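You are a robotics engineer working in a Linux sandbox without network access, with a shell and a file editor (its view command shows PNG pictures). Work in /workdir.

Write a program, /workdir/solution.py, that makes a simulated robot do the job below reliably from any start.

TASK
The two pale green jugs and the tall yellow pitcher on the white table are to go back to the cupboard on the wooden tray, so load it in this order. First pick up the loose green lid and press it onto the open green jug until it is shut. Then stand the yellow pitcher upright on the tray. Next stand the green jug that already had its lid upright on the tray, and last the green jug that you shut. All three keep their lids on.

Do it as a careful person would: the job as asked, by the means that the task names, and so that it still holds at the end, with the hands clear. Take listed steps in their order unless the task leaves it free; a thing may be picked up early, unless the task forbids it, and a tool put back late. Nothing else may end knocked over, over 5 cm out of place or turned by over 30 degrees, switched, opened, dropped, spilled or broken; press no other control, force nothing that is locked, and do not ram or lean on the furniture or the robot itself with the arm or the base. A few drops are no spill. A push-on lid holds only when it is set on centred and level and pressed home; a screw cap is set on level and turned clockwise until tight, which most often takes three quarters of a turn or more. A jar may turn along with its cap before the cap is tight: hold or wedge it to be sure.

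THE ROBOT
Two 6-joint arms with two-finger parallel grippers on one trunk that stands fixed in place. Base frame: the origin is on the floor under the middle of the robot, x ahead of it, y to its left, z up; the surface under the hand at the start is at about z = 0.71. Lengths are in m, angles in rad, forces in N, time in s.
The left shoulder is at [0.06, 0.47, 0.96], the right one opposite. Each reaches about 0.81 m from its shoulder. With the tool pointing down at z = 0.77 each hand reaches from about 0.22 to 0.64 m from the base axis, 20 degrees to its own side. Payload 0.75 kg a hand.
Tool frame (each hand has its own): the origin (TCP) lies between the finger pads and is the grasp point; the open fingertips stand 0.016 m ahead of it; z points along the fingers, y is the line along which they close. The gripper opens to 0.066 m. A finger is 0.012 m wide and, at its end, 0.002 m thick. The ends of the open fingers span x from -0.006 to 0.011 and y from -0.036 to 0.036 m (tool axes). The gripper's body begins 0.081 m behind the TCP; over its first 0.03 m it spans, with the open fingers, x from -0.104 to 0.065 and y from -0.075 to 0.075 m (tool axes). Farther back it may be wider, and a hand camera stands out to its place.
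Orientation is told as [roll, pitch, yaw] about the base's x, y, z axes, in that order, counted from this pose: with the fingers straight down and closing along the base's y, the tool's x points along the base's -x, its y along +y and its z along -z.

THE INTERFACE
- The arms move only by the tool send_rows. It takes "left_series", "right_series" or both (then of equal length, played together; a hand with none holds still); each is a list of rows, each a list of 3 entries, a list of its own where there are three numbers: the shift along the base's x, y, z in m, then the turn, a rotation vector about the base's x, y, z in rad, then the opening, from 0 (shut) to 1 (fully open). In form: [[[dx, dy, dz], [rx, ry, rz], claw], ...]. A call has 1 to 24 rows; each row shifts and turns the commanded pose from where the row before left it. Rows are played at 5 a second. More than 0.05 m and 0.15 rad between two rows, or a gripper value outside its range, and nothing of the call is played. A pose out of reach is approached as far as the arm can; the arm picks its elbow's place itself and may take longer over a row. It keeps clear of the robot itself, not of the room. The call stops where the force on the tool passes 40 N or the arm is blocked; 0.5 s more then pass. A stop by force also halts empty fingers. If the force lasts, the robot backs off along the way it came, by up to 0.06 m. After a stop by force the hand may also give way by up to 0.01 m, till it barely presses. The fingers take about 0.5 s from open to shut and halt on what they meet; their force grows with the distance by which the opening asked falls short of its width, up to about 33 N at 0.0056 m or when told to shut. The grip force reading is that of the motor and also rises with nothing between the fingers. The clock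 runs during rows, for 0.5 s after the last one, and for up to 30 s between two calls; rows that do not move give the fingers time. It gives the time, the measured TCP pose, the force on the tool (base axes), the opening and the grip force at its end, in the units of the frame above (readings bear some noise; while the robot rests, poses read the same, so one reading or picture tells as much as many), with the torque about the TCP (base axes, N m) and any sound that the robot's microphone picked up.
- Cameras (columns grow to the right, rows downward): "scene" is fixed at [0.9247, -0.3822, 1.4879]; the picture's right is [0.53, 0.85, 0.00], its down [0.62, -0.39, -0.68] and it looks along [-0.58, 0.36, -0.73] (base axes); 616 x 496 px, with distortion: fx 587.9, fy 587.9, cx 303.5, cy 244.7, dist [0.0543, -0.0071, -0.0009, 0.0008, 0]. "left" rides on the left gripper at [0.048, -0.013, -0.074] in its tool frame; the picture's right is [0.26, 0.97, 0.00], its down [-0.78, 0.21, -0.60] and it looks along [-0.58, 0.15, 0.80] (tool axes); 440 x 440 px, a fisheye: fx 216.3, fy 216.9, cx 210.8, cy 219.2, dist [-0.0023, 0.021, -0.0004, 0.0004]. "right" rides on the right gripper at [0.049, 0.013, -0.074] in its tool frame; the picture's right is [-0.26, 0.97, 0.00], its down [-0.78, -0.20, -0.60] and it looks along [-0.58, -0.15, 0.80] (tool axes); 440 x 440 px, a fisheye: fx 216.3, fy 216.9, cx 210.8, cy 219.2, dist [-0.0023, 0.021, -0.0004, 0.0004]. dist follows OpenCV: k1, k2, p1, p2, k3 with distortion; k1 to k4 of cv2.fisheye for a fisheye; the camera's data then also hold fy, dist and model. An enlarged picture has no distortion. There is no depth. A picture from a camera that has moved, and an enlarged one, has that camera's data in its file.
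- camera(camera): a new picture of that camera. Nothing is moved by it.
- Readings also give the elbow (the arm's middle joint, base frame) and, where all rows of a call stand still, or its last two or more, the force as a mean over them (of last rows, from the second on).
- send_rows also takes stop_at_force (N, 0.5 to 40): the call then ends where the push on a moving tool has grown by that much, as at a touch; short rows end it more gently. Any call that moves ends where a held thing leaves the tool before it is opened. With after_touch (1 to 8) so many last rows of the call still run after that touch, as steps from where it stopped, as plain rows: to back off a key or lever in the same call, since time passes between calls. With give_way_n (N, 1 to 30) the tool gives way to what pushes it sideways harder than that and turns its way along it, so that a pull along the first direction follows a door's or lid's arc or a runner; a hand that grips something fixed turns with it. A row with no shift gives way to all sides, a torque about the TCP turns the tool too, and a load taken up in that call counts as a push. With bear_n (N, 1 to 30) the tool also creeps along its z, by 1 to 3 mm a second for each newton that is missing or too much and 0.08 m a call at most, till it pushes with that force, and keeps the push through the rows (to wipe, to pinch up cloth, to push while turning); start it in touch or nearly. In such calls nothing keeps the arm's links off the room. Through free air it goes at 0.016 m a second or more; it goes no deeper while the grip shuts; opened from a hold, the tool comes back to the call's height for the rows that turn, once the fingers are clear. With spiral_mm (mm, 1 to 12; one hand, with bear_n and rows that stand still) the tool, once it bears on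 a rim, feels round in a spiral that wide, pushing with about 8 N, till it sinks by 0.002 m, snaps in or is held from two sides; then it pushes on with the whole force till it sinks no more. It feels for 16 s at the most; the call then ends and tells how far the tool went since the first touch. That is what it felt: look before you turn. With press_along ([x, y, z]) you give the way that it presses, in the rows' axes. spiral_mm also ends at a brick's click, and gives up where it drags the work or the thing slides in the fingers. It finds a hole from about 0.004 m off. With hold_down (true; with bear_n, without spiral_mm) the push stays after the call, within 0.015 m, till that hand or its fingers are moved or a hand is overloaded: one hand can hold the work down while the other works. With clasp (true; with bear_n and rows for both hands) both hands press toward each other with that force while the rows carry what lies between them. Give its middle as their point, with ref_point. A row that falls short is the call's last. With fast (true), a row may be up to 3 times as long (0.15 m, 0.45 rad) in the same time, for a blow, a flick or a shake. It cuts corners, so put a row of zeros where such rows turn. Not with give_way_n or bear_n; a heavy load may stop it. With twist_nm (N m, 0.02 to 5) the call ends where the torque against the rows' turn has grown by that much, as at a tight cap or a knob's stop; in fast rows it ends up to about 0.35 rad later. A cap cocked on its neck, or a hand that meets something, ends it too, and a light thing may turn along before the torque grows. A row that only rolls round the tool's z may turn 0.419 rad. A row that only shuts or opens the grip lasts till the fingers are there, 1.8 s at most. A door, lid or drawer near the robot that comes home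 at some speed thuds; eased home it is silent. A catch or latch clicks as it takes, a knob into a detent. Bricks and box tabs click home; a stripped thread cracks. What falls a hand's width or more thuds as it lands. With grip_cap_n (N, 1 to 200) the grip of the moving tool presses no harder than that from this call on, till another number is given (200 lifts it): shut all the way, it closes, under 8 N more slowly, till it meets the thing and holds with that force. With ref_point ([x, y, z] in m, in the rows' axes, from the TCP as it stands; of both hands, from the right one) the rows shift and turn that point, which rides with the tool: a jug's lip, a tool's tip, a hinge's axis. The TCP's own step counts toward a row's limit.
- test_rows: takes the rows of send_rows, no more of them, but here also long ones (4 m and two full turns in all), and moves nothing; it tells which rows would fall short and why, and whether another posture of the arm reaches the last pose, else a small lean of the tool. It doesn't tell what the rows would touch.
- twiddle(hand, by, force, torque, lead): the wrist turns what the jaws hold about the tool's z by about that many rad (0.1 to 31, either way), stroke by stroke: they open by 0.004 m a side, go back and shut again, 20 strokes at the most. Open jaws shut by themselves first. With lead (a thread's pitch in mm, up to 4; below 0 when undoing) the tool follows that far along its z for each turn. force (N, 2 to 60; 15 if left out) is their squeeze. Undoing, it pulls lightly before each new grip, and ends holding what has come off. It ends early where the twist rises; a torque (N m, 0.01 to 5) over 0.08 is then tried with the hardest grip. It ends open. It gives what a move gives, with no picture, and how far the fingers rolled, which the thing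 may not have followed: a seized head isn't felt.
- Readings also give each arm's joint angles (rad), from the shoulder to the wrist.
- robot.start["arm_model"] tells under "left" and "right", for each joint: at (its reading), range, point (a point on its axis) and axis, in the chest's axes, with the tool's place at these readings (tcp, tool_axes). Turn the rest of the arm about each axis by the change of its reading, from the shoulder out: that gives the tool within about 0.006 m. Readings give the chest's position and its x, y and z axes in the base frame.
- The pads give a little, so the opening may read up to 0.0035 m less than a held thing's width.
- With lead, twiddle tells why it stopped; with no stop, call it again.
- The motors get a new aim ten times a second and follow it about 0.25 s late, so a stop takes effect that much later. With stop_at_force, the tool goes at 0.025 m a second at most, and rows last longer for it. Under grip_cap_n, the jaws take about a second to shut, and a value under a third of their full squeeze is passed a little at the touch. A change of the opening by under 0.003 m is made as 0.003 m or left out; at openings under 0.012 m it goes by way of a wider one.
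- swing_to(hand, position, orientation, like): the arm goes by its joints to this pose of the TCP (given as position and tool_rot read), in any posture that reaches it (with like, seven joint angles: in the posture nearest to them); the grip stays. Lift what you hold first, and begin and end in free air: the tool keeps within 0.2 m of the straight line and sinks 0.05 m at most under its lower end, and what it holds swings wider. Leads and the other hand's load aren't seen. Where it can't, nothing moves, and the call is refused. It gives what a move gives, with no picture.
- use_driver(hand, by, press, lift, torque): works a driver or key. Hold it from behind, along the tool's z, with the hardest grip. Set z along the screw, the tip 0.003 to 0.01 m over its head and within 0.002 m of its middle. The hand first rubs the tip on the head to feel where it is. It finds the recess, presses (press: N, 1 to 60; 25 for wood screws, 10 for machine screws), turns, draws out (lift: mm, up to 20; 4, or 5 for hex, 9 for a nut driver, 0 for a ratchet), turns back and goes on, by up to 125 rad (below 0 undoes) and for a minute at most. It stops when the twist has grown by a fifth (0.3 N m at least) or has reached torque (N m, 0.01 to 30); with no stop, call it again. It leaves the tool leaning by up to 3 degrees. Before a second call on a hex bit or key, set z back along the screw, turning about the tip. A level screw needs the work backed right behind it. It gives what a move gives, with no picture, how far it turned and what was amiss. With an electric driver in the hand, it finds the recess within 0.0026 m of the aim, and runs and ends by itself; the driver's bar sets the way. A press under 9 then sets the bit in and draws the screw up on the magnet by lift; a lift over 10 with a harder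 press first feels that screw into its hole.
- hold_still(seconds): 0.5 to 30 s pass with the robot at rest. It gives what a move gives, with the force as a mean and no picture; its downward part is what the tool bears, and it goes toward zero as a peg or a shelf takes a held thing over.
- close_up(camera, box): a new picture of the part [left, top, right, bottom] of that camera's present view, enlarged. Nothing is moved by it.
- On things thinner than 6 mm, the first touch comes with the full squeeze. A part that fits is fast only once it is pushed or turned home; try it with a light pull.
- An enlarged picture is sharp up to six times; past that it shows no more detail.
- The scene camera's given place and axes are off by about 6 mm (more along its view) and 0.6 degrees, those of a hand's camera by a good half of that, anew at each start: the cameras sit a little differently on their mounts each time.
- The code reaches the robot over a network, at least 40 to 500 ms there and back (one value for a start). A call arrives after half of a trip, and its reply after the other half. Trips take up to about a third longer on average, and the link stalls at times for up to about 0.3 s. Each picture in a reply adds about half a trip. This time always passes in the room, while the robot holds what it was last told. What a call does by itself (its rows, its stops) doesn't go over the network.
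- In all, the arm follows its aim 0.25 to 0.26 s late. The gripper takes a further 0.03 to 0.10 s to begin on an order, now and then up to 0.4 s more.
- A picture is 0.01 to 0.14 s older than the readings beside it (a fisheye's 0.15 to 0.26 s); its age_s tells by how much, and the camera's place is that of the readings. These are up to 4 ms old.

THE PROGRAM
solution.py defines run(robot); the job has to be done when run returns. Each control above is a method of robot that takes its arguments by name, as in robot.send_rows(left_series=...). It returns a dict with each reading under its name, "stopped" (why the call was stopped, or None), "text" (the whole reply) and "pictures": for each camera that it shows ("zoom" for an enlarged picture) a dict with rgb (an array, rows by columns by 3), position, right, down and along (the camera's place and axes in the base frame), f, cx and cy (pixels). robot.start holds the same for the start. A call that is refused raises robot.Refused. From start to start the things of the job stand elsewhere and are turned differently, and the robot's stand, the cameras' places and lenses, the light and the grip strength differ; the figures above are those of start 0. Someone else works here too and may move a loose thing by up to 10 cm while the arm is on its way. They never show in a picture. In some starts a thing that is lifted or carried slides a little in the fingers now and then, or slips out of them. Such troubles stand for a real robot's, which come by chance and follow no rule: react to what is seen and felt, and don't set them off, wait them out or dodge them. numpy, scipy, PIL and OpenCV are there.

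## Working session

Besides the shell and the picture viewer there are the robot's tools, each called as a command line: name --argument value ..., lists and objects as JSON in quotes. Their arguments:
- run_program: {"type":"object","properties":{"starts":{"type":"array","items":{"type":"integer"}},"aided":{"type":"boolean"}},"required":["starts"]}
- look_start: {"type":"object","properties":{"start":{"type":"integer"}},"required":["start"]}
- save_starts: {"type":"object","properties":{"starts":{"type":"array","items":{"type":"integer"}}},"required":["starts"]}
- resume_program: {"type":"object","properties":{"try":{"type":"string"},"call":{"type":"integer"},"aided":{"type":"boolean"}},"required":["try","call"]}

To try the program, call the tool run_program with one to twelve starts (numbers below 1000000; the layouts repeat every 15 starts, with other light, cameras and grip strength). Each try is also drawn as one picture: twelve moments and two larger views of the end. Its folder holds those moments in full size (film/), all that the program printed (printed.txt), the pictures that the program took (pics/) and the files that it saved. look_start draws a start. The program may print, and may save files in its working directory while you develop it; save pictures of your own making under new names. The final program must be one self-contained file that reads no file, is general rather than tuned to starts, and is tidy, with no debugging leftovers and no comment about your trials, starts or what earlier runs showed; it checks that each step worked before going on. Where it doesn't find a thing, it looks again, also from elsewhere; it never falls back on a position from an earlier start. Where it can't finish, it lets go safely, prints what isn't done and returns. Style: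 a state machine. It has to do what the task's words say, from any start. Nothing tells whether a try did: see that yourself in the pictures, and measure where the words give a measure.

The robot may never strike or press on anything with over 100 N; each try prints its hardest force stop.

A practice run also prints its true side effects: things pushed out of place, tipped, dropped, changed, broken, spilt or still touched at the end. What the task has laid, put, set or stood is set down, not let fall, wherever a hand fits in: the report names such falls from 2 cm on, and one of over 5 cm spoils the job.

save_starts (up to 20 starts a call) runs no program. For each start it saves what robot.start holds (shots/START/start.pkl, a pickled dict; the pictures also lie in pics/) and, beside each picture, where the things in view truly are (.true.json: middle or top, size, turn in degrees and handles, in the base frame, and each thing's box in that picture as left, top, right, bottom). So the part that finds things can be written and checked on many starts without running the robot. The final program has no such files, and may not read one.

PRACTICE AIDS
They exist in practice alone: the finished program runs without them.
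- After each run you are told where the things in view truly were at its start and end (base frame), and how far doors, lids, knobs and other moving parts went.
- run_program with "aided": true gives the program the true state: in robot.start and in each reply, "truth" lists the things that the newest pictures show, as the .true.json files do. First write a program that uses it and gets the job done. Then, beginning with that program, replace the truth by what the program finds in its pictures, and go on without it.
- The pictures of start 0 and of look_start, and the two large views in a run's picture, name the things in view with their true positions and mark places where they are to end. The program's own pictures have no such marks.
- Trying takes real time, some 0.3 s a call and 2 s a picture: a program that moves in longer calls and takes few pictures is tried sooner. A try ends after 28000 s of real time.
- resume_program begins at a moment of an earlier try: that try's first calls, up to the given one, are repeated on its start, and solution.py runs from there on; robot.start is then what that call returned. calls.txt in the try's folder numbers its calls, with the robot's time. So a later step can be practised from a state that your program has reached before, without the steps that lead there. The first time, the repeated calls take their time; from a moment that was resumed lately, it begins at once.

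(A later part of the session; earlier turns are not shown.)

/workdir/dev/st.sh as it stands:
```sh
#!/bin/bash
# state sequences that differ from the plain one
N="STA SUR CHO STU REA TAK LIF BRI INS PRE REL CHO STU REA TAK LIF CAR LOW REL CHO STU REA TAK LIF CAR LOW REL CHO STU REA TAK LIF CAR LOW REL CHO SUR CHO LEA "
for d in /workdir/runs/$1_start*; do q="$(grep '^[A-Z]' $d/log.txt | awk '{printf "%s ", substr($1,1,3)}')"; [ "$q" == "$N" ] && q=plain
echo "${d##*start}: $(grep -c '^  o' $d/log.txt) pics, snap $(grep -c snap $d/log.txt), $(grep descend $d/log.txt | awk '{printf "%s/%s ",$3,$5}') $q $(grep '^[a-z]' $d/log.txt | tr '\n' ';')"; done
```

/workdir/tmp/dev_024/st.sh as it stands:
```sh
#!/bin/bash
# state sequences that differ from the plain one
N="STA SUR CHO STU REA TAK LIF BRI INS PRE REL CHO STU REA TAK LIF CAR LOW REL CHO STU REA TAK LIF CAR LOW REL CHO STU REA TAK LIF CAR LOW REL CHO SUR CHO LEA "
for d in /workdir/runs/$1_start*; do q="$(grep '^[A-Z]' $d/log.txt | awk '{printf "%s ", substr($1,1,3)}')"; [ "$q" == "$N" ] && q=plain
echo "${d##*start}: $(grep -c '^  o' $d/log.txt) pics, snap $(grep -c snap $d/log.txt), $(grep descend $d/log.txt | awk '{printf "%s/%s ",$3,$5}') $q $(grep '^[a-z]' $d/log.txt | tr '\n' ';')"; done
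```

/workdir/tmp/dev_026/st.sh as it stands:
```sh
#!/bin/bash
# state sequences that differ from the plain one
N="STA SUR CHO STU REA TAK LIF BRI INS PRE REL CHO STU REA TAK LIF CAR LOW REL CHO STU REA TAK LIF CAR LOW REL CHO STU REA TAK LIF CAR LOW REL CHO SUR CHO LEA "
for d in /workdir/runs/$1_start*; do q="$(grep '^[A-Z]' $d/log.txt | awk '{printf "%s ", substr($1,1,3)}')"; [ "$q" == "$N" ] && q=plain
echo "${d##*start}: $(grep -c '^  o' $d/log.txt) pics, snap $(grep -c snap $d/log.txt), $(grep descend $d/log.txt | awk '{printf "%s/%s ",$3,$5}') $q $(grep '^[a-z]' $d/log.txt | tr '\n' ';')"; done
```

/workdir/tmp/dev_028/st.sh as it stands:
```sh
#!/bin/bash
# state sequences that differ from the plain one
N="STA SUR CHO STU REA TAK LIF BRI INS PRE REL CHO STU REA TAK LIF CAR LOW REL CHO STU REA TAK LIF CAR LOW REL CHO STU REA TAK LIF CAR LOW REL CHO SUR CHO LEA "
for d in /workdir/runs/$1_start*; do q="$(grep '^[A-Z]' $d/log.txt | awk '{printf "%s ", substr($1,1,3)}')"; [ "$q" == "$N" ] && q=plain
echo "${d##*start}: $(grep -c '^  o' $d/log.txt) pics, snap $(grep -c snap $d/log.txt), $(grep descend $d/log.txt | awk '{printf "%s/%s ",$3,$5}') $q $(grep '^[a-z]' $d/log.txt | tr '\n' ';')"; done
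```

```bash
cd /workdir; dev/st.sh 032 | cut -c1-420; grep "RESUME" runs/032_start*/log.txt
```

```text
3002: 334 pics, snap 1, -0.7/8.1 25.1/1.2 -1.4/8.7 0.4/5.3 2.2/9.0  STA SUR CHO STU REA TAK LIF BRI PAS PUT LOW REL CHO STU REA TAK LIF BRI INS PRE REL CHO STU REA TAK REC SUR CHO STU REA TAK LIF CAR LOW REL CHO STU REA TAK LIF CAR LOW REL CHO STU REA TAK LIF CAR LOW REL CHO SUR REC SUR REC SUR REC LEA Not  take: something was moved;survey: could not make out the lidded jug;survey: could not make out the lidded jug;s
3015: 99 pics, snap 1, 25.2/4.7 1.6/6.7 4.9/7.4 2.8/7.5  plain 
3017: 136 pics, snap 1, 0.4/10.5 25.6/3.1 -0.3/8.4 0.4/7.0 0.3/7.1  STA SUR CHO STU REA TAK LIF BRI PAS PUT LOW REL CHO STU REA TAK LIF BRI INS PRE REL CHO STU REA TAK LIF CAR LOW REL CHO STU REA TAK LIF CAR LOW REL CHO STU REA TAK LIF CAR LOW REL CHO SUR CHO LEA  
3022: 133 pics, snap 1, 0.2/6.9 25.2/-0.5 -0.1/6.9 -0.5/6.8 2.9/7.3  STA SUR CHO STU REA TAK LIF BRI INS REC PUT LOW REL CHO STU REA TAK LIF BRI INS PRE REL CHO STU REA TAK LIF CAR LOW REL CHO STU REA TAK LIF CAR LOW REL CHO STU REA TAK LIF CAR LOW REL CHO SUR CHO LEA  insert: a pose is out of reach;
3026: 111 pics, snap 1, 25.0/-1.8 -0.6/9.9 -0.2/6.7 4.2/9.0  STA SUR CHO STU REA REA TAK LIF BRI INS PRE REL CHO STU REA TAK LIF CAR LOW REL CHO STU REA TAK LIF CAR LOW REL CHO STU REA TAK LIF CAR LOW REL CHO SUR CHO LEA  
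3032: 111 pics, snap 1, 24.7/10.3 1.5/7.6 3.6/12.0 2.4/8.5  STA SUR CHO STU REA TAK LIF BRI BRI INS PRE REL CHO STU REA TAK LIF CAR LOW REL CHO STU REA TAK LIF CAR LOW REL CHO STU REA TAK LIF CAR LOW REL CHO SUR CHO LEA  
```

```bash
cd /workdir/runs/032_start3002; awk '/^RELEASE lidded/{f=1} f' log.txt | cut -c1-150 | sed -n '1,4p;32,85p'
```

```text
RELEASE lidded jug call 284 t 461 w 0.0081
  o122 scene 1.1s +J(3.9 2.4 -0) +O(3.5 1.0 -1) +P(4.8 5.0 1) +T(5.2 4.3 0)
  o123 scene 1.1s +J(3.8 3.5 -0) -O +P(4.5 4.9 1) +T(5.0 3.7 0)
  o124 left 0.4s -J -O +P(4.6 4.5 1) -T
  o142 scene 1.0s +O(6.0 1.0 z-0.4 t1.0/0.0 0) +P(4.7 3.6 2) +T(5.2 4.0 1) +J?(4.2 2.3 -1)
  o143 scene 1.4s +O(5.5 1.4 z0.0 t0.5/0.0 0) +P(4.5 3.7 2) -T +J?(4.2 2.2 -1)
  o144 left 0.5s -O(4.6 0.7 z-0.5 t0.4/0.0 0) -P -T -J?
   descend below 2.2 strain 9.0
RELEASE open jug call 339 t 550 w 0.0080
  o145 scene 1.7s +O(2.9 -1.4 1) +P(4.4 3.4 2) +T(5.3 3.7 1) +J?(3.9 2.1 -1)
  o146 scene 1.8s +O(3.9 0.1 3) +P(4.0 3.3 2) -T +J?(3.7 1.9 -1)
  o147 left 0.4s -O -P -T -J?
CHOOSE open jug call 344 t 554 w 0.0340
SURVEY open jug call 344 t 554 w 0.0340
  o148 scene 1.7s +O(4.0 0.3 2) +P(4.1 3.2 2) +T +J?(3.6 2.0 -1)
  o149 scene 1.9s +O(4.1 0.4 1) +P(3.8 3.2 2) -T +J?(3.6 1.9 -1)
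  o150 scene 0.9s -O +P(3.8 3.3 2) -T +J?(3.6 2.2 -1)
  o151 scene 1.7s +O(4.2 0.8 2) +P(4.0 3.4 2) +T +J?(3.6 2.4 -1)
  o152 scene 1.6s +O(4.3 1.0 2) +P(4.1 3.4 2) +T +J?(3.7 2.6 -2)
  o153 scene 1.6s +O(4.4 1.1 2) +P(4.2 3.5 2) +T +J?(3.8 2.7 -2)
  o154 scene 1.7s +O(4.4 1.1 2) +P(4.3 3.3 2) +T(5.0 2.3 0) +J?(3.7 2.6 -2)
  o155 right 2.0s +O(4.1 0.4 2) +P(4.2 3.3 2) -T +J?(3.5 2.1 -2)
  o156 scene 1.6s +O(4.1 0.6 2) +P(4.2 3.2 2) +T(4.8 1.8 0) +J?(3.6 2.2 -2)
  o157 scene 1.8s +O(4.2 0.5 2) +P(4.3 3.2 2) +T(4.8 2.0 0) +J?(3.6 2.2 -2)
  o158 left 2.2s +O(4.6 1.3 2) +P(4.5 2.9 1) +T(5.0 2.0 0) +J?(3.7 2.2 -2)
  o159 scene 1.7s +O(4.6 1.2 2) +P(4.3 3.0 1) +T(4.6 1.5 -0) +J?(3.8 2.3 -2)
  o160 scene 1.8s +O(4.6 1.2 2) +P(4.4 2.9 1) +T(4.7 1.7 0) +J?(3.8 2.3 -2)
  o161 right 2.1s +O(4.5 1.0 2) +P(4.5 3.1 1) -T +J?(3.8 2.0 -2)
  o162 scene 1.7s +O(4.5 1.0 2) +P(4.4 3.0 1) +T(4.5 1.3 0) +J?(3.8 2.1 -2)
  o163 scene 1.8s +O(4.5 1.0 2) +P(4.5 3.0 1) +T(4.6 1.5 0) +J?(3.8 2.1 -2)
  o164 left 2.0s +O(4.3 1.4 2) +P(4.7 3.0 1) -T +J?(3.7 2.1 -2)
  o165 scene 1.3s +O(4.5 1.3 2) +P(4.6 3.0 1) +T
  o166 scene 1.4s +O(4.5 1.2 1) +P(4.5 3.1 1) -T
  o167 scene 1.3s +O(4.5 1.1 1) +P(4.5 3.0 1) +T(5.1 2.4 0)
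  o168 right 1.4s +O(4.5 0.9 0) -P +T(5.2 2.2 1)
  o169 scene 1.4s +O(4.5 0.9 1) +P(4.7 3.1 1) +T
  o170 scene 1.3s +O(4.7 0.9 2) +P(4.4 3.1 1) -T
  o171 scene 1.3s +O(4.7 0.9 1) +P(4.5 3.0 1) +T
  o172 right 1.6s +O(4.4 0.8 -5) +P(4.2 2.5 1) +T
  o173 scene 1.3s +O(4.4 0.8 0) +P(4.2 2.4 1) +T
  o174 scene 1.3s +O(4.6 1.1 2) +P(4.0 2.4 1) -T
  o175 scene 1.3s +O(4.7 1.1 1) +P(4.1 2.2 1) +T(5.2 2.4 1)
  o176 right 1.5s +O(4.6 1.1 1) +P(4.5 2.8 1) +T(4.9 2.4 0)
  o177 scene 1.2s +O(4.6 1.1 1) +P(4.6 2.7 1) +T
  o178 scene 1.1s +O(4.8 1.4 1) +P(4.4 2.7 1) +T
  o179 scene 1.2s +O(4.9 1.4 1) +P(4.5 2.6 1) +T
  o180 left 1.4s +O(4.6 1.3 0) +P(4.6 2.7 1) +T
  o181 scene 1.3s +O(4.7 1.3 1) +P(4.5 2.6 1) +T
  o182 scene 1.2s +O(4.7 1.5 1) +P(4.2 2.7 1) -T
  o183 scene 1.3s +O(4.8 1.4 1) +P(4.2 2.6 1) +T(5.1 2.1 0)
  o184 right 0.6s -O +P(4.7 2.8 1) +T(5.2 2.3 0)
  o185 scene 1.8s +O(5.1 1.8 1) +P(4.8 3.1 1) +T +J?(4.0 1.8 125)
  o186 scene 1.4s +O(5.2 2.3 1) +P(4.6 3.0 1) +T +J?(4.0 2.4 124)
  o187 scene 1.6s +O(5.3 2.2 1) +P(4.6 3.0 1) +T(5.3 2.3 0) +J?(3.9 2.3 124)
  o188 left 1.8s +O(5.3 2.6 1) +P(4.8 3.1 1) -T +J?(4.0 2.1 125)
  o189 scene 1.5s +O(5.3 2.6 1) +P(4.7 3.1 1) +T(5.4 2.0 0) +J?(4.0 2.4 124)
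  o190 scene 1.7s +O(5.3 2.5 1) +P(4.8 3.1 1) +T(5.4 2.2 0) +J?(4.0 2.3 124)
  o191 right 1.9s +O(5.4 2.7 1) +P(4.8 3.5 1) -T +J?(4.1 2.7 124)
```

View /workdir/runs/032_start3002/film.png

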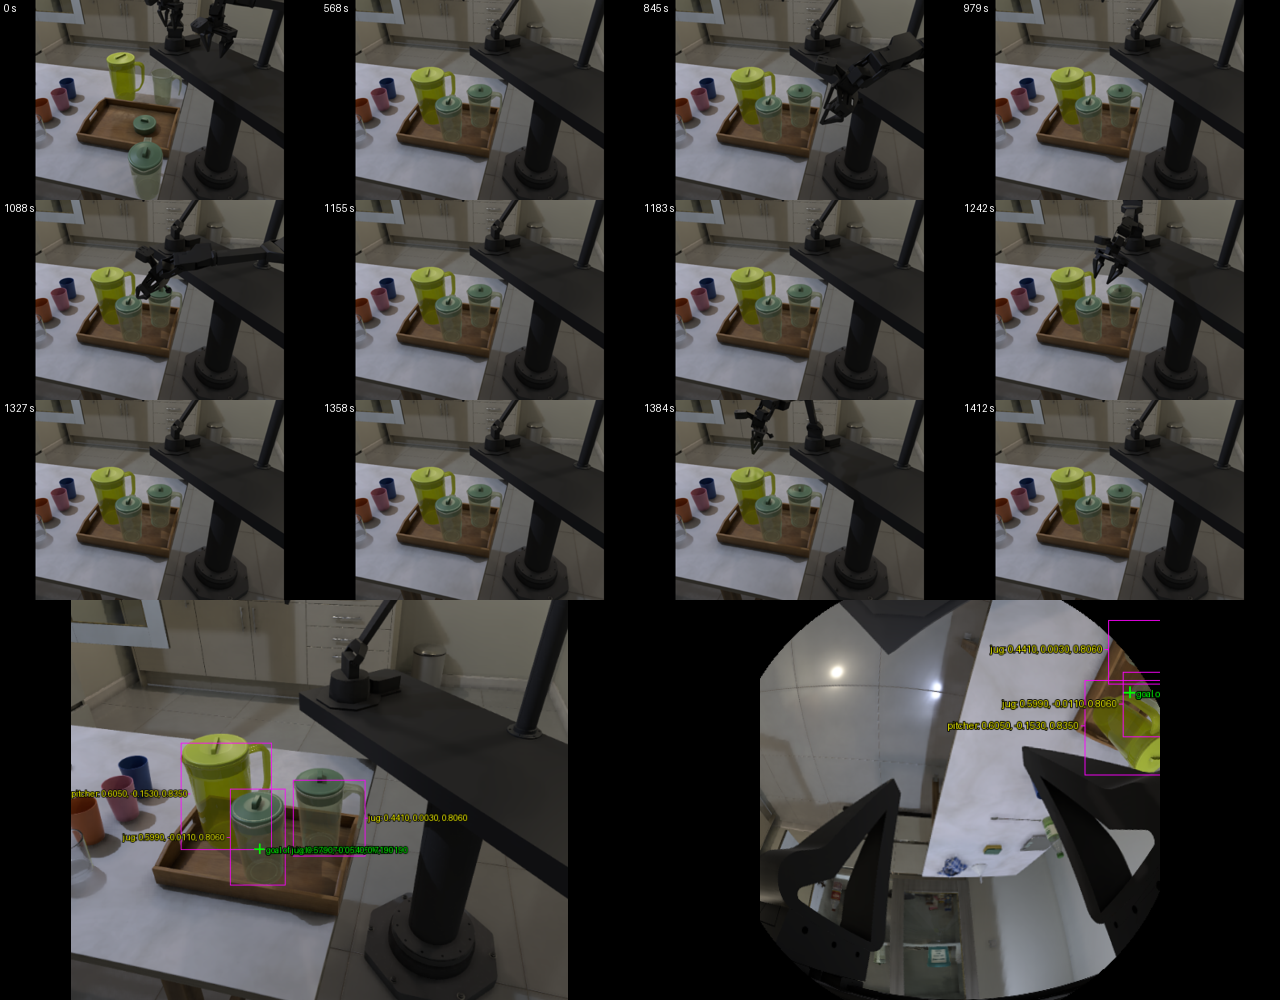

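```bash
cd /workdir; ls dev tmp | head -100; wc -l dev/p*.py; cat dev/final.sh dev/b.sh dev/bi.sh
```

```text
dev:
an1.py
an2.py
an3.py
an4.py
an5.py
b.sh
bi.sh
cam.py
common.py
data.py
e1.py
e2.py
e3.py
e4.py
e5.py
e6.py
ed.py
fa.py
fa2.py
final.sh
fing.py
fing2.py
first.py
fr.py
fs.py
fs2.py
geo.py
gh.py
gh2.py
kin.py
lab.py
mk.sh
mont.py
mv.py
mv2.py
mv3.py
mvd.py
oj.py
oj2.py
p0_doc.py
p1_base.py
p1_old.py
p2_arm.py
p3_shapes.py
p4_see.py
p5_world.py
p6_plan.py
p7_job.py
pl.py
pl2.py
pl3.py
pl4.py
pl5.py
probe1.py
probe2.py
probe3.py
probe4.py
probe5.py
probe6.py
probe7.py
rect.py
replay.py
rp.py
see0.py
shapes0.py
sl.py
sl2.py
sm.py
st.sh
t1.py
t2.py
t3.py
t_dbg.py
t_faults.py
t_inj.py
t_log.py
tg.py
ti.py
tr.py
ty.py
ty2.py
um.py
wd.py

tmp:
G.json
__pycache__
a.png
a.py
a.txt
b.png
b.txt
dev_021
dev_024
dev_026
dev_028
dev_1420
e.py
e6.txt
     6 dev/p0_doc.py
   111 dev/p1_base.py
    79 dev/p1_old.py
   202 dev/p2_arm.py
    82 dev/p3_shapes.py
   255 dev/p4_see.py
   279 dev/p5_world.py
   326 dev/p6_plan.py
   463 dev/p7_job.py
    46 dev/pl.py
    14 dev/pl2.py
    16 dev/pl3.py
    11 dev/pl4.py
    15 dev/pl5.py
    13 dev/probe1.py
    21 dev/probe2.py
    31 dev/probe3.py
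    38 dev/probe4.py
    42 dev/probe5.py
    18 dev/probe6.py
    10 dev/probe7.py
  2078 total
#!/bin/bash
cd /workdir; ( cat dev/p0_doc.py; for f in dev/p1_base.py dev/p[2-7]_*.py; do cat $f; [ $f != dev/p7_job.py ] && echo; done ) > ${1:-solution.py}; python3 -m py_compile ${1:-solution.py} && echo built
#!/bin/bash
cd /workdir; dev/mk.sh ${1:-1500} p1_base.py p2_arm.py p3_shapes.py p4_see.py p5_world.py p6_plan.py p7_job.py t_dbg.py
#!/bin/bash
# practice build with faults from dev/t_faults.py
cd /workdir; dev/mk.sh ${1:-2400} p1_base.py p2_arm.py p3_shapes.py p4_see.py p5_world.py p6_plan.py p7_job.py t_dbg.py t_faults.py t_inj.py
```

```bash
cd /workdir; cat dev/p7_job.py
```

```text
# ---------------------------------------------------------------- the job

STEPS = {'lid': 'press the loose lid onto the open jug',
         'pitcher': 'stand the pitcher on the tray',
         'lidded jug': 'stand the jug that had its lid on the tray',
         'open jug': 'stand the jug that was open on the tray'}
TOPS = {'tray': 0.03, 'lid': 0.035, 'open jug': 0.15, 'shut jug': 0.15, 'pitcher': 0.2}
SWEEP = np.array([(0.45, -0.3, 0.9), (0.45, 0.25, 0.9), (0.6, -0.25, 0.9),  # where to look for what is not found
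                  (0.6, 0.25, 0.9), (0.45, 0, 0.9), (0.3, -0.2, 0.9)])
SLIDE = [0.004] * 3 + [0.08] * 3  # how far a held thing may shift and turn in the fingers on its way
PATIENCE, SETBACK_COST, RESERVE = 300, 20, 120  # in states run; the reserve is for letting go and leaving


class State(Enum):
    START = 'start'
    SURVEY = 'survey'
    CHOOSE = 'choose'
    STUDY = 'study'
    REACH = 'reach'
    TAKE = 'take'
    LIFT = 'lift'
    BRING = 'bring'
    PASS_ON = 'pass_on'
    INSERT = 'insert'
    PRESS = 'press'
    CARRY = 'carry'
    LOWER = 'lower'
    RELEASE = 'release'
    RECOVER = 'recover'
    REGRIP = 'regrip'
    PUT_BACK = 'put_back'
    LEAVE = 'leave'
    DONE = 'done'


class Job:
    """The state machine. Each state's method does one step, checks it, and returns the next state."""

    def __init__(self, robot):
        self.link = Link(robot)
        self.arms = {side: Arm(self.link, side) for side in MIRROR}
        self.world = World(self.link, self.arms)
        self.plan = Planner(self.world)
        self.scene = View(robot.start['pictures']['scene'])
        self.arm = self.name = self.grasp = self.origin = self.goal = self.free_lag = self.slots = None
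        self.set_down = set()
        self.fumbles = 0  # tries to put back or regain the held thing
        self.checked = False

    def run(self):
        state, patience = State.START, PATIENCE
        while state is not State.DONE and patience > -RESERVE:
            if patience < 0 and state in (State.SURVEY, State.CHOOSE, State.REACH, State.BRING, State.CARRY):
                state = State.PUT_BACK if self.held else State.LEAVE
            patience -= 1
            try:
                state = getattr(self, state.value)()
            except Setback as setback:
                print(f'{state.value}: {setback}')
                patience -= SETBACK_COST * (5 if state is State.SURVEY else 1)
                state = state if state is State.START else State.RECOVER
        for name in self.open_steps():
            print('Not done:', STEPS[name])

    # ---- looking

    def look(self, camera, trusted=()):
        picture = self.link.call('camera', camera=camera)['pictures'][camera]
        return self.world.absorb(View(picture, camera if camera in MIRROR else None), trusted)

    def zoom(self, point, width):
        """Looks at a part of the scene camera's view that is about width metres across."""
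        pixels = width * self.scene.focal[0] / norm(point - self.scene.camera.p)
        size = self.scene.size * np.clip(pixels / self.scene.size[1], 0.17, 1)
        corner = np.clip(self.scene.project(point) - size / 2, 0, self.scene.size - size)
        box = [int(v) for v in (*corner, *(corner + size))]
        return self.world.absorb(View(self.link.call('close_up', camera='scene', box=box)['pictures']['zoom']))

    def top(self, name):
        return self.world.pose(name)(TOPS[self.world.things[name].shape] * UP)

    def observe(self, name, width=0.3):
        """Looks over the table, closely at one thing, and with the working hand; tells whether that thing was seen."""
        seen = self.look('scene')
        seen |= self.zoom(self.top(name), width + 2 * self.world.things[name].stray)
        seen |= self.look(self.arm.side, trusted=seen - {name})
        return name in seen and self.world.things[name].confirmed

    def undisturbed(self, name, tolerance, width=0.3):
        """Observes a thing; tells whether it moved by less than tolerance, and the others by less than twice that."""
        before = {n: self.world.pose(n) for n in self.world.things if n != self.held}
        if not self.observe(name, width):
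            raise Setback(f'the {name} is not where it was')
        changes = {n: self.world.pose(n).offset_from(pose) * [1, 1, 1, 0, 0, 0.08] for n, pose in before.items()}
        return all(np.abs(change).max() < tolerance * (1 if n == name else 2) for n, change in changes.items())

    def on_tray(self, name):
        in_sight = name in self.set_down and name not in self.world.unclear()
        return in_sight and self.world.in_tray(self.world.pose(name).p, 0.04)

    def open_steps(self):
        return [name for name in STEPS if name in self.world.shapes and (name == 'lid' or not self.on_tray(name))]

    def open_slots(self):
        self.slots = self.slots or self.plan.slots()
        return {name: slot for name, slot in self.slots.items() if name == self.name or not self.on_tray(name)}

    # ---- moving

    @property
    def tool(self):
        return self.world.tool(self.arm.side)

    @property
    def held(self):
        return next((name for name, thing in self.world.things.items() if thing.carrier), None)

    @property
    def gripping(self):
        return 0.002 < self.arm.opening < 0.016

    def check_hold(self):
        if not self.gripping:
            raise Setback(f'the {self.name} is not in the fingers')

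    def travel(self, goal):
        """Takes the working arm, with what it holds, around all obstacles to the joint angles goal."""
        if not within_limits(goal):
            raise Setback('a pose is out of reach')
        load = self.world.grip(self.held)(skin(self.world.things[self.held].shape)) if self.held else None
        path = self.plan.route(self.arm.side, self.arm.joints, goal, self.arm.opening, load)
        step = 0.07 if self.held else 0.12
        if path[0, 4] * path[1, 4] < 0:  # rows do not take the wrist through straight
            self.arm.follow(path[0], step)
            self.arm.swing(path[1])
            path = path[2:]
        self.arm.follow(path, step)

    def park(self):
        if self.arm:
            self.arm.grip(FULL_OPENING)
            self.travel(PARKED)
            self.arm = None

    def use(self, side):
        """Makes one arm the working one; the other is parked first."""
        if self.arm is not self.arms[side]:
            self.park()
            self.arm = self.arms[side]
        self.arm.grip(FULL_OPENING)

    def view_from_above(self, name, point, side, variety=0.0):
        goal = self.plan.viewpoint(side, point, variety)
        if goal is not None:
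            self.use(side)
            self.travel(goal)
            self.look(side, trusted=self.look('scene') - {name})

    def joints_for(self, tools):
        q = inverse(self.arm.side, tools, self.arm.bend)
        if not within_limits(q).all():
            raise Setback('a pose is out of reach')
        return q

    def glide(self, tool, tolerance=None):
        """Moves the tool along a straight line."""
        path = self.joints_for(self.tool.line_to(tool, 6)[1:])
        self.arm.follow(path, 0.035)
        if tolerance:
            self.arm.settle(path[-1], tolerance)

    def back_off(self):
        """Opens the fingers and draws the hand straight back: off the thing, and on as far as reach and room allow."""
        side, distances = self.arm.side, np.linspace(0, APPROACH, 6)
        self.arm.grip(max(GRIP_OPENING, self.arm.opening + 0.01))
        path = inverse(side, backed_off(self.tool, distances), self.arm.bend)
        gaps = self.plan.gaps(side, np.nan_to_num(path), self.plan.obstacles(side), GRIP_OPENING)
        fit = within_limits(path) & ((gaps > np.minimum(gaps[0], 0) - 0.01).all(1) | (distances < 0.04))
        path = path[1:][np.cumprod(fit[1:]) > 0]
        if len(path):
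            self.arm.follow(path, 0.035)

    def place_for(self, pose):
        """The tool pose that puts the held thing at pose."""
        return pose @ self.world.grip(self.name).inverse()

    def lid_at(self, height, aside=(0, 0)):
        """The tool pose that holds the lid at a height over the open jug's foot."""
        return self.place_for(Pose(self.world.pose('open jug').p + [*aside, height], self.goal.R))

    def descend(self, touch, depth, most_strain):
        """Lowers the tool in small steps to where its load may touch and on by depth, until it no longer follows.

        Returns how far below the touch it got."""
        first_lag = free_lag = self.arm.lag
        for _ in range(50):
            height = self.tool.p[2] - touch.p[2]
            if height > 0.003:
                free_lag = self.arm.lag
            if height + depth < 0.001 or self.arm.strain(free_lag) > most_strain or self.arm.strain(first_lag) > 0.035:
                break
            self.arm.settle(self.joints_for(touch.shifted(max(height - 0.003, -depth) * UP)), 0.0005, 1)
        return touch.p[2] - self.tool.p[2]

    def choose_grasp(self):
        return self.plan.lid_grasp() if self.name == 'lid' else self.plan.vessel_grasp(self.name, self.open_slots())

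    # ---- states

    def start(self):
        """Raises both arms and turns them out of the scene camera's view."""
        for arm in self.arms.values():
            arm.follow([np.r_[arm.joints[0], PARKED[1:]], PARKED], 0.14)
            arm.swing(PARKED)
        return State.SURVEY

    def survey(self):
        """Finds every thing and its turn: with the scene camera, then from above with the hands' cameras."""
        self.park()
        world, things = self.world, self.world.things
        for name in world.unclear():
            world.strike(name)
        for thing in things.values():
            thing.confirmed = False
        self.look('scene')
        for name in list(things):
            self.zoom(self.top(name), 0.55 if name == 'tray' else 0.3)
        for attempt in range(16):
            if not world.unclear():
                return State.CHOOSE
            name = world.unclear()[0]
            if name not in things:
                self.park()
                self.look('scene')
            point = self.top(name) if name in things else SWEEP[attempt % len(SWEEP)]
            self.zoom(point, 0.3 + things[name].stray if name in things else 0.45)
            if name in world.unclear():
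                side = 'left' if point[1] > 0.2 * (-1) ** attempt else 'right'
                self.view_from_above(name, point, side, 0.2 * attempt)
            if name in things and not things[name].confirmed:
                things[name].miss()
            if name in world.unclear():
                world.strike(name)
        raise Setback(f'could not make out the {" and the ".join(world.unclear())}')

    def choose(self):
        """Takes the first step that is not done. With none left, everything is looked over once more."""
        self.grasp = None
        if self.world.unclear():
            return State.SURVEY
        if self.open_steps():
            self.name = self.world.focus = self.open_steps()[0]
            self.checked = False
            return State.STUDY
        if self.checked:
            return State.LEAVE
        self.checked = True
        return State.SURVEY

    def study(self):
        """Looks at the thing from above with the hand that is to take it."""
        side = self.choose_grasp().side
        for name in ['open jug', 'lid'] if self.name == 'lid' else [self.name]:
            self.view_from_above(name, self.top(name), side)
        return State.REACH

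    def reach(self):
        """Brings the hand in front of the thing, checking on the way and there that nothing was moved."""
        if self.world.unclear():
            return State.SURVEY
        grasp = self.grasp = self.choose_grasp()
        self.use(grasp.side)
        for q in self.plan.stations(grasp):
            self.travel(q)
            if not self.undisturbed(self.name, 0.015) or self.world.unclear():
                if any(self.world.strikes[name] > 1 for name in self.world.unclear()):
                    self.plan.failed_grasps.add(grasp)  # the view from this side keeps raising doubts
                return State.REACH
        return State.TAKE

    def take(self):
        """Moves in, with a last look half way, and shuts the fingers."""
        hold = self.world.pose(self.name) @ self.grasp.hold
        self.arm.grip(GRIP_OPENING)
        self.glide(backed_off(hold, APPROACH))
        self.glide(backed_off(hold, 0.04), 0.002)
        if not self.undisturbed(self.name, 0.012) or self.name in self.world.unclear():
            raise Setback('something was moved')
        hold = self.world.pose(self.name) @ self.grasp.hold
        self.glide(backed_off(hold, 0.02))
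        self.glide(hold, 0.002)
        self.free_lag = self.arm.lag
        self.arm.grip(0)
        self.check_hold()
        self.origin, self.fumbles, self.link.sounds = hold @ self.grasp.grip, 0, ''
        self.world.put(self.name, self.grasp.grip, np.array([0.004, 0.002, 0.004, 0.05, 0.08, 0.05]), self.arm.side)
        self.set_down.discard(self.name)
        self.world.strikes = dict.fromkeys(NAMES, 0)
        return State.LIFT

    def lift(self):
        """Raises the thing a little and checks that it came along."""
        self.glide(self.tool.shifted((0.06 if self.name == 'lid' else 0.035) * UP))
        self.check_hold()
        if not self.observe(self.name):
            raise Setback(f'the {self.name} did not come up with the hand')
        return State.BRING if self.name == 'lid' else State.CARRY

    def bring(self):
        """Holds the lid beside the jug's mouth, where the hand's camera sees both."""
        side, grip = self.arm.side, self.world.grip('lid')
        yaw, bend, worth = self.plan.lid_turn(side, grip)
        if not np.isfinite(worth):
            return State.PASS_ON
        self.goal = Pose(self.world.pose('open jug').p, rot_z(yaw))
        over = self.lid_at(0.22)
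        q = inverse(side, over.shifted(np.outer([0.07, -0.07, 0], over.R[:, 1])), bend)
        room = self.plan.gap(side, np.nan_to_num(q), self.plan.obstacles(side), 0.01, grip(skin('lid')))
        self.travel(q[np.argmax(np.minimum(room, 0.04) * 20 + comfort(q[:, None]) - [0, 0, 3])])
        self.check_hold()
        self.world.loosen('lid', SLIDE)
        return State.INSERT if self.undisturbed('open jug', 0.015) else State.BRING

    def pass_on(self):
        """This arm does not reach the jug, so it lays the lid down where the other one can take it."""
        place, _ = self.plan.lid_relay(self.arm.side, self.grasp.bend, self.world.grip('lid'))
        if place is None:
            raise Setback('the open jug is out of reach')
        self.origin = place
        return State.PUT_BACK

    def insert(self):
        """Centres the lid over the mouth and lowers it in. If it lands on the rim, it is raised and tried again."""
        self.glide(self.lid_at(0.21))
        for aside in 0.0015 * np.array([(0, 0), (0, 0), (1, 0), (-1, 0), (0, 1), (0, -1)]):
            for _ in range(3):
                self.glide(self.lid_at(JUG_RIM + 0.012, aside), 0.001)
                if not self.undisturbed('open jug', 0.015, 0.2):
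                    self.glide(self.tool.shifted(0.035 * UP))
                    return State.BRING
                if norm((self.tool.p - self.lid_at(0, aside).p)[:2]) < 0.0012:
                    break
            self.check_hold()
            self.free_lag = self.arm.lag
            if self.descend(self.lid_at(JUG_RIM, aside), JUG_RIM - LID_SEAT, 0.012) > 0.014:
                return State.PRESS
            self.arm.relax(self.free_lag)
        raise Setback('the lid does not go into the jug')

    def press(self):
        """Pushes the lid down harder and harder until it is heard to snap home, easing off between tries."""
        for most in (24, 30, 36):
            for _ in range(most // 2):
                if 'snap' not in self.link.sounds:
                    self.arm.bear_down(2)
            self.arm.relax(self.free_lag)
            if 'snap' in self.link.sounds:
                self.plan.ribs['open jug'] = self.world.pose('lid').yaw - self.world.pose('open jug').yaw
                self.world.shut_jug()
                self.name = 'open jug'
                return State.RELEASE
            self.glide(self.lid_at(LID_SEAT + 0.003))
        raise Setback('the lid does not go home')

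    def carry(self):
        """Carries the vessel, low and upright, to a free place over the tray."""
        name, start = self.name, self.world.pose(self.name)
        poses, _ = self.plan.carriage(name, self.arm.side, self.arm.bend, self.world.grip(name),
                                      Pose(start.p, rot_z(start.yaw)), self.open_slots())
        if poses is None:
            raise Setback(f'no way to carry the {name} to the tray')
        self.goal = poses[-1]
        self.glide(self.place_for(poses[1]), 0.004)
        self.arm.follow(self.joints_for(self.place_for(poses[2:-2])), 0.05)
        self.check_hold()
        self.world.loosen(name, SLIDE)
        return State.LOWER

    def lower(self):
        """Checks that the place is still free, and sets the thing down until the surface takes its weight."""
        for height in (0.035, 0.02):
            self.observe(self.name)
            if not self.fumbles and not self.plan.is_free(self.name, self.arm.side, self.goal):
                return State.CARRY
            self.glide(self.place_for(self.goal.shifted(height * UP)))
        self.check_hold()
        depth = self.descend(self.place_for(self.goal), 0.02, 0.006)
        self.arm.relax(self.free_lag)
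        if depth < -0.012 and not self.fumbles:
            raise Setback(f'the {self.name} has met something above the tray')
        self.set_down.add(self.name)
        return State.RELEASE

    def release(self):
        """Lets go, backs away, and checks that the thing stands where it was left."""
        if self.held:
            self.world.stand(self.name, standing(0.004, 0.05))
        self.back_off()
        if not self.observe(self.name):
            raise Setback(f'the {self.name} does not stand where it was left')
        return State.CHOOSE

    def recover(self):
        """Gets the hand clear after a setback. What it still holds is put back; what it has lost is sought anew."""
        if self.grasp:
            self.plan.failed_grasps.add(self.grasp)
        if self.held == 'lid' and 'snap' in self.link.sounds:
            return State.PRESS
        if self.held and self.gripping:
            return State.PUT_BACK
        if self.held == 'lid' and not self.fumbles and norm((self.top('lid') - self.top('open jug'))[:2]) < 0.03:
            return State.REGRIP
        if self.held:
            self.world.stand(self.name, standing(0.01, 0.1))
            self.world.things[self.name].miss()
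            self.world.things[self.name].turn_known = False
        if self.arm and self.arm.claw < 1:
            self.back_off()
            self.observe(self.name)
        return State.SURVEY

    def regrip(self):
        """Follows a lid that has slipped into the jug's mouth and takes it again."""
        self.fumbles = 1
        self.arm.grip(GRIP_OPENING)
        self.glide(self.lid_at(JUG_RIM + 0.012), 0.002)
        self.free_lag = self.arm.lag
        self.descend(self.lid_at(JUG_RIM), JUG_RIM - LID_SEAT, 0.008)
        self.arm.relax(self.free_lag)
        self.arm.grip(0)
        self.check_hold()
        self.fumbles = 0
        self.world.loosen('lid', SLIDE)
        return State.LIFT

    def put_back(self):
        """Takes the held thing back to where it was picked up or, failing that, straight down."""
        self.fumbles += 1
        pose = self.world.pose(self.name)
        if self.fumbles > 3:
            return State.RELEASE
        if self.fumbles == 3:
            self.goal = Pose.upright(*pose.p[:2], self.world.floor(*pose.p[:2]), pose.yaw)
            return State.LOWER
        self.goal = self.origin
        if norm(pose.offset_from(self.goal) * [1, 1, 0, 0, 0, 0.1]) > 0.02:
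            clear = TABLE_Z + (0.21 if pose.p[2] > TABLE_Z + 0.12 else 0.08)  # of the jug's rim, or of the tray's
            self.glide(self.tool.shifted(max(clear - pose.p[2], 0) * UP))
            over = self.place_for(self.goal.shifted((TABLE_Z + 0.08 - self.goal.p[2]) * UP))
            if self.name == 'lid':
                self.travel(inverse(self.arm.side, over, self.grasp.bend))
            else:
                self.glide(over)
        return State.LOWER

    def leave(self):
        self.park()
        return State.DONE


def run(robot):
    Job(robot).run()
```

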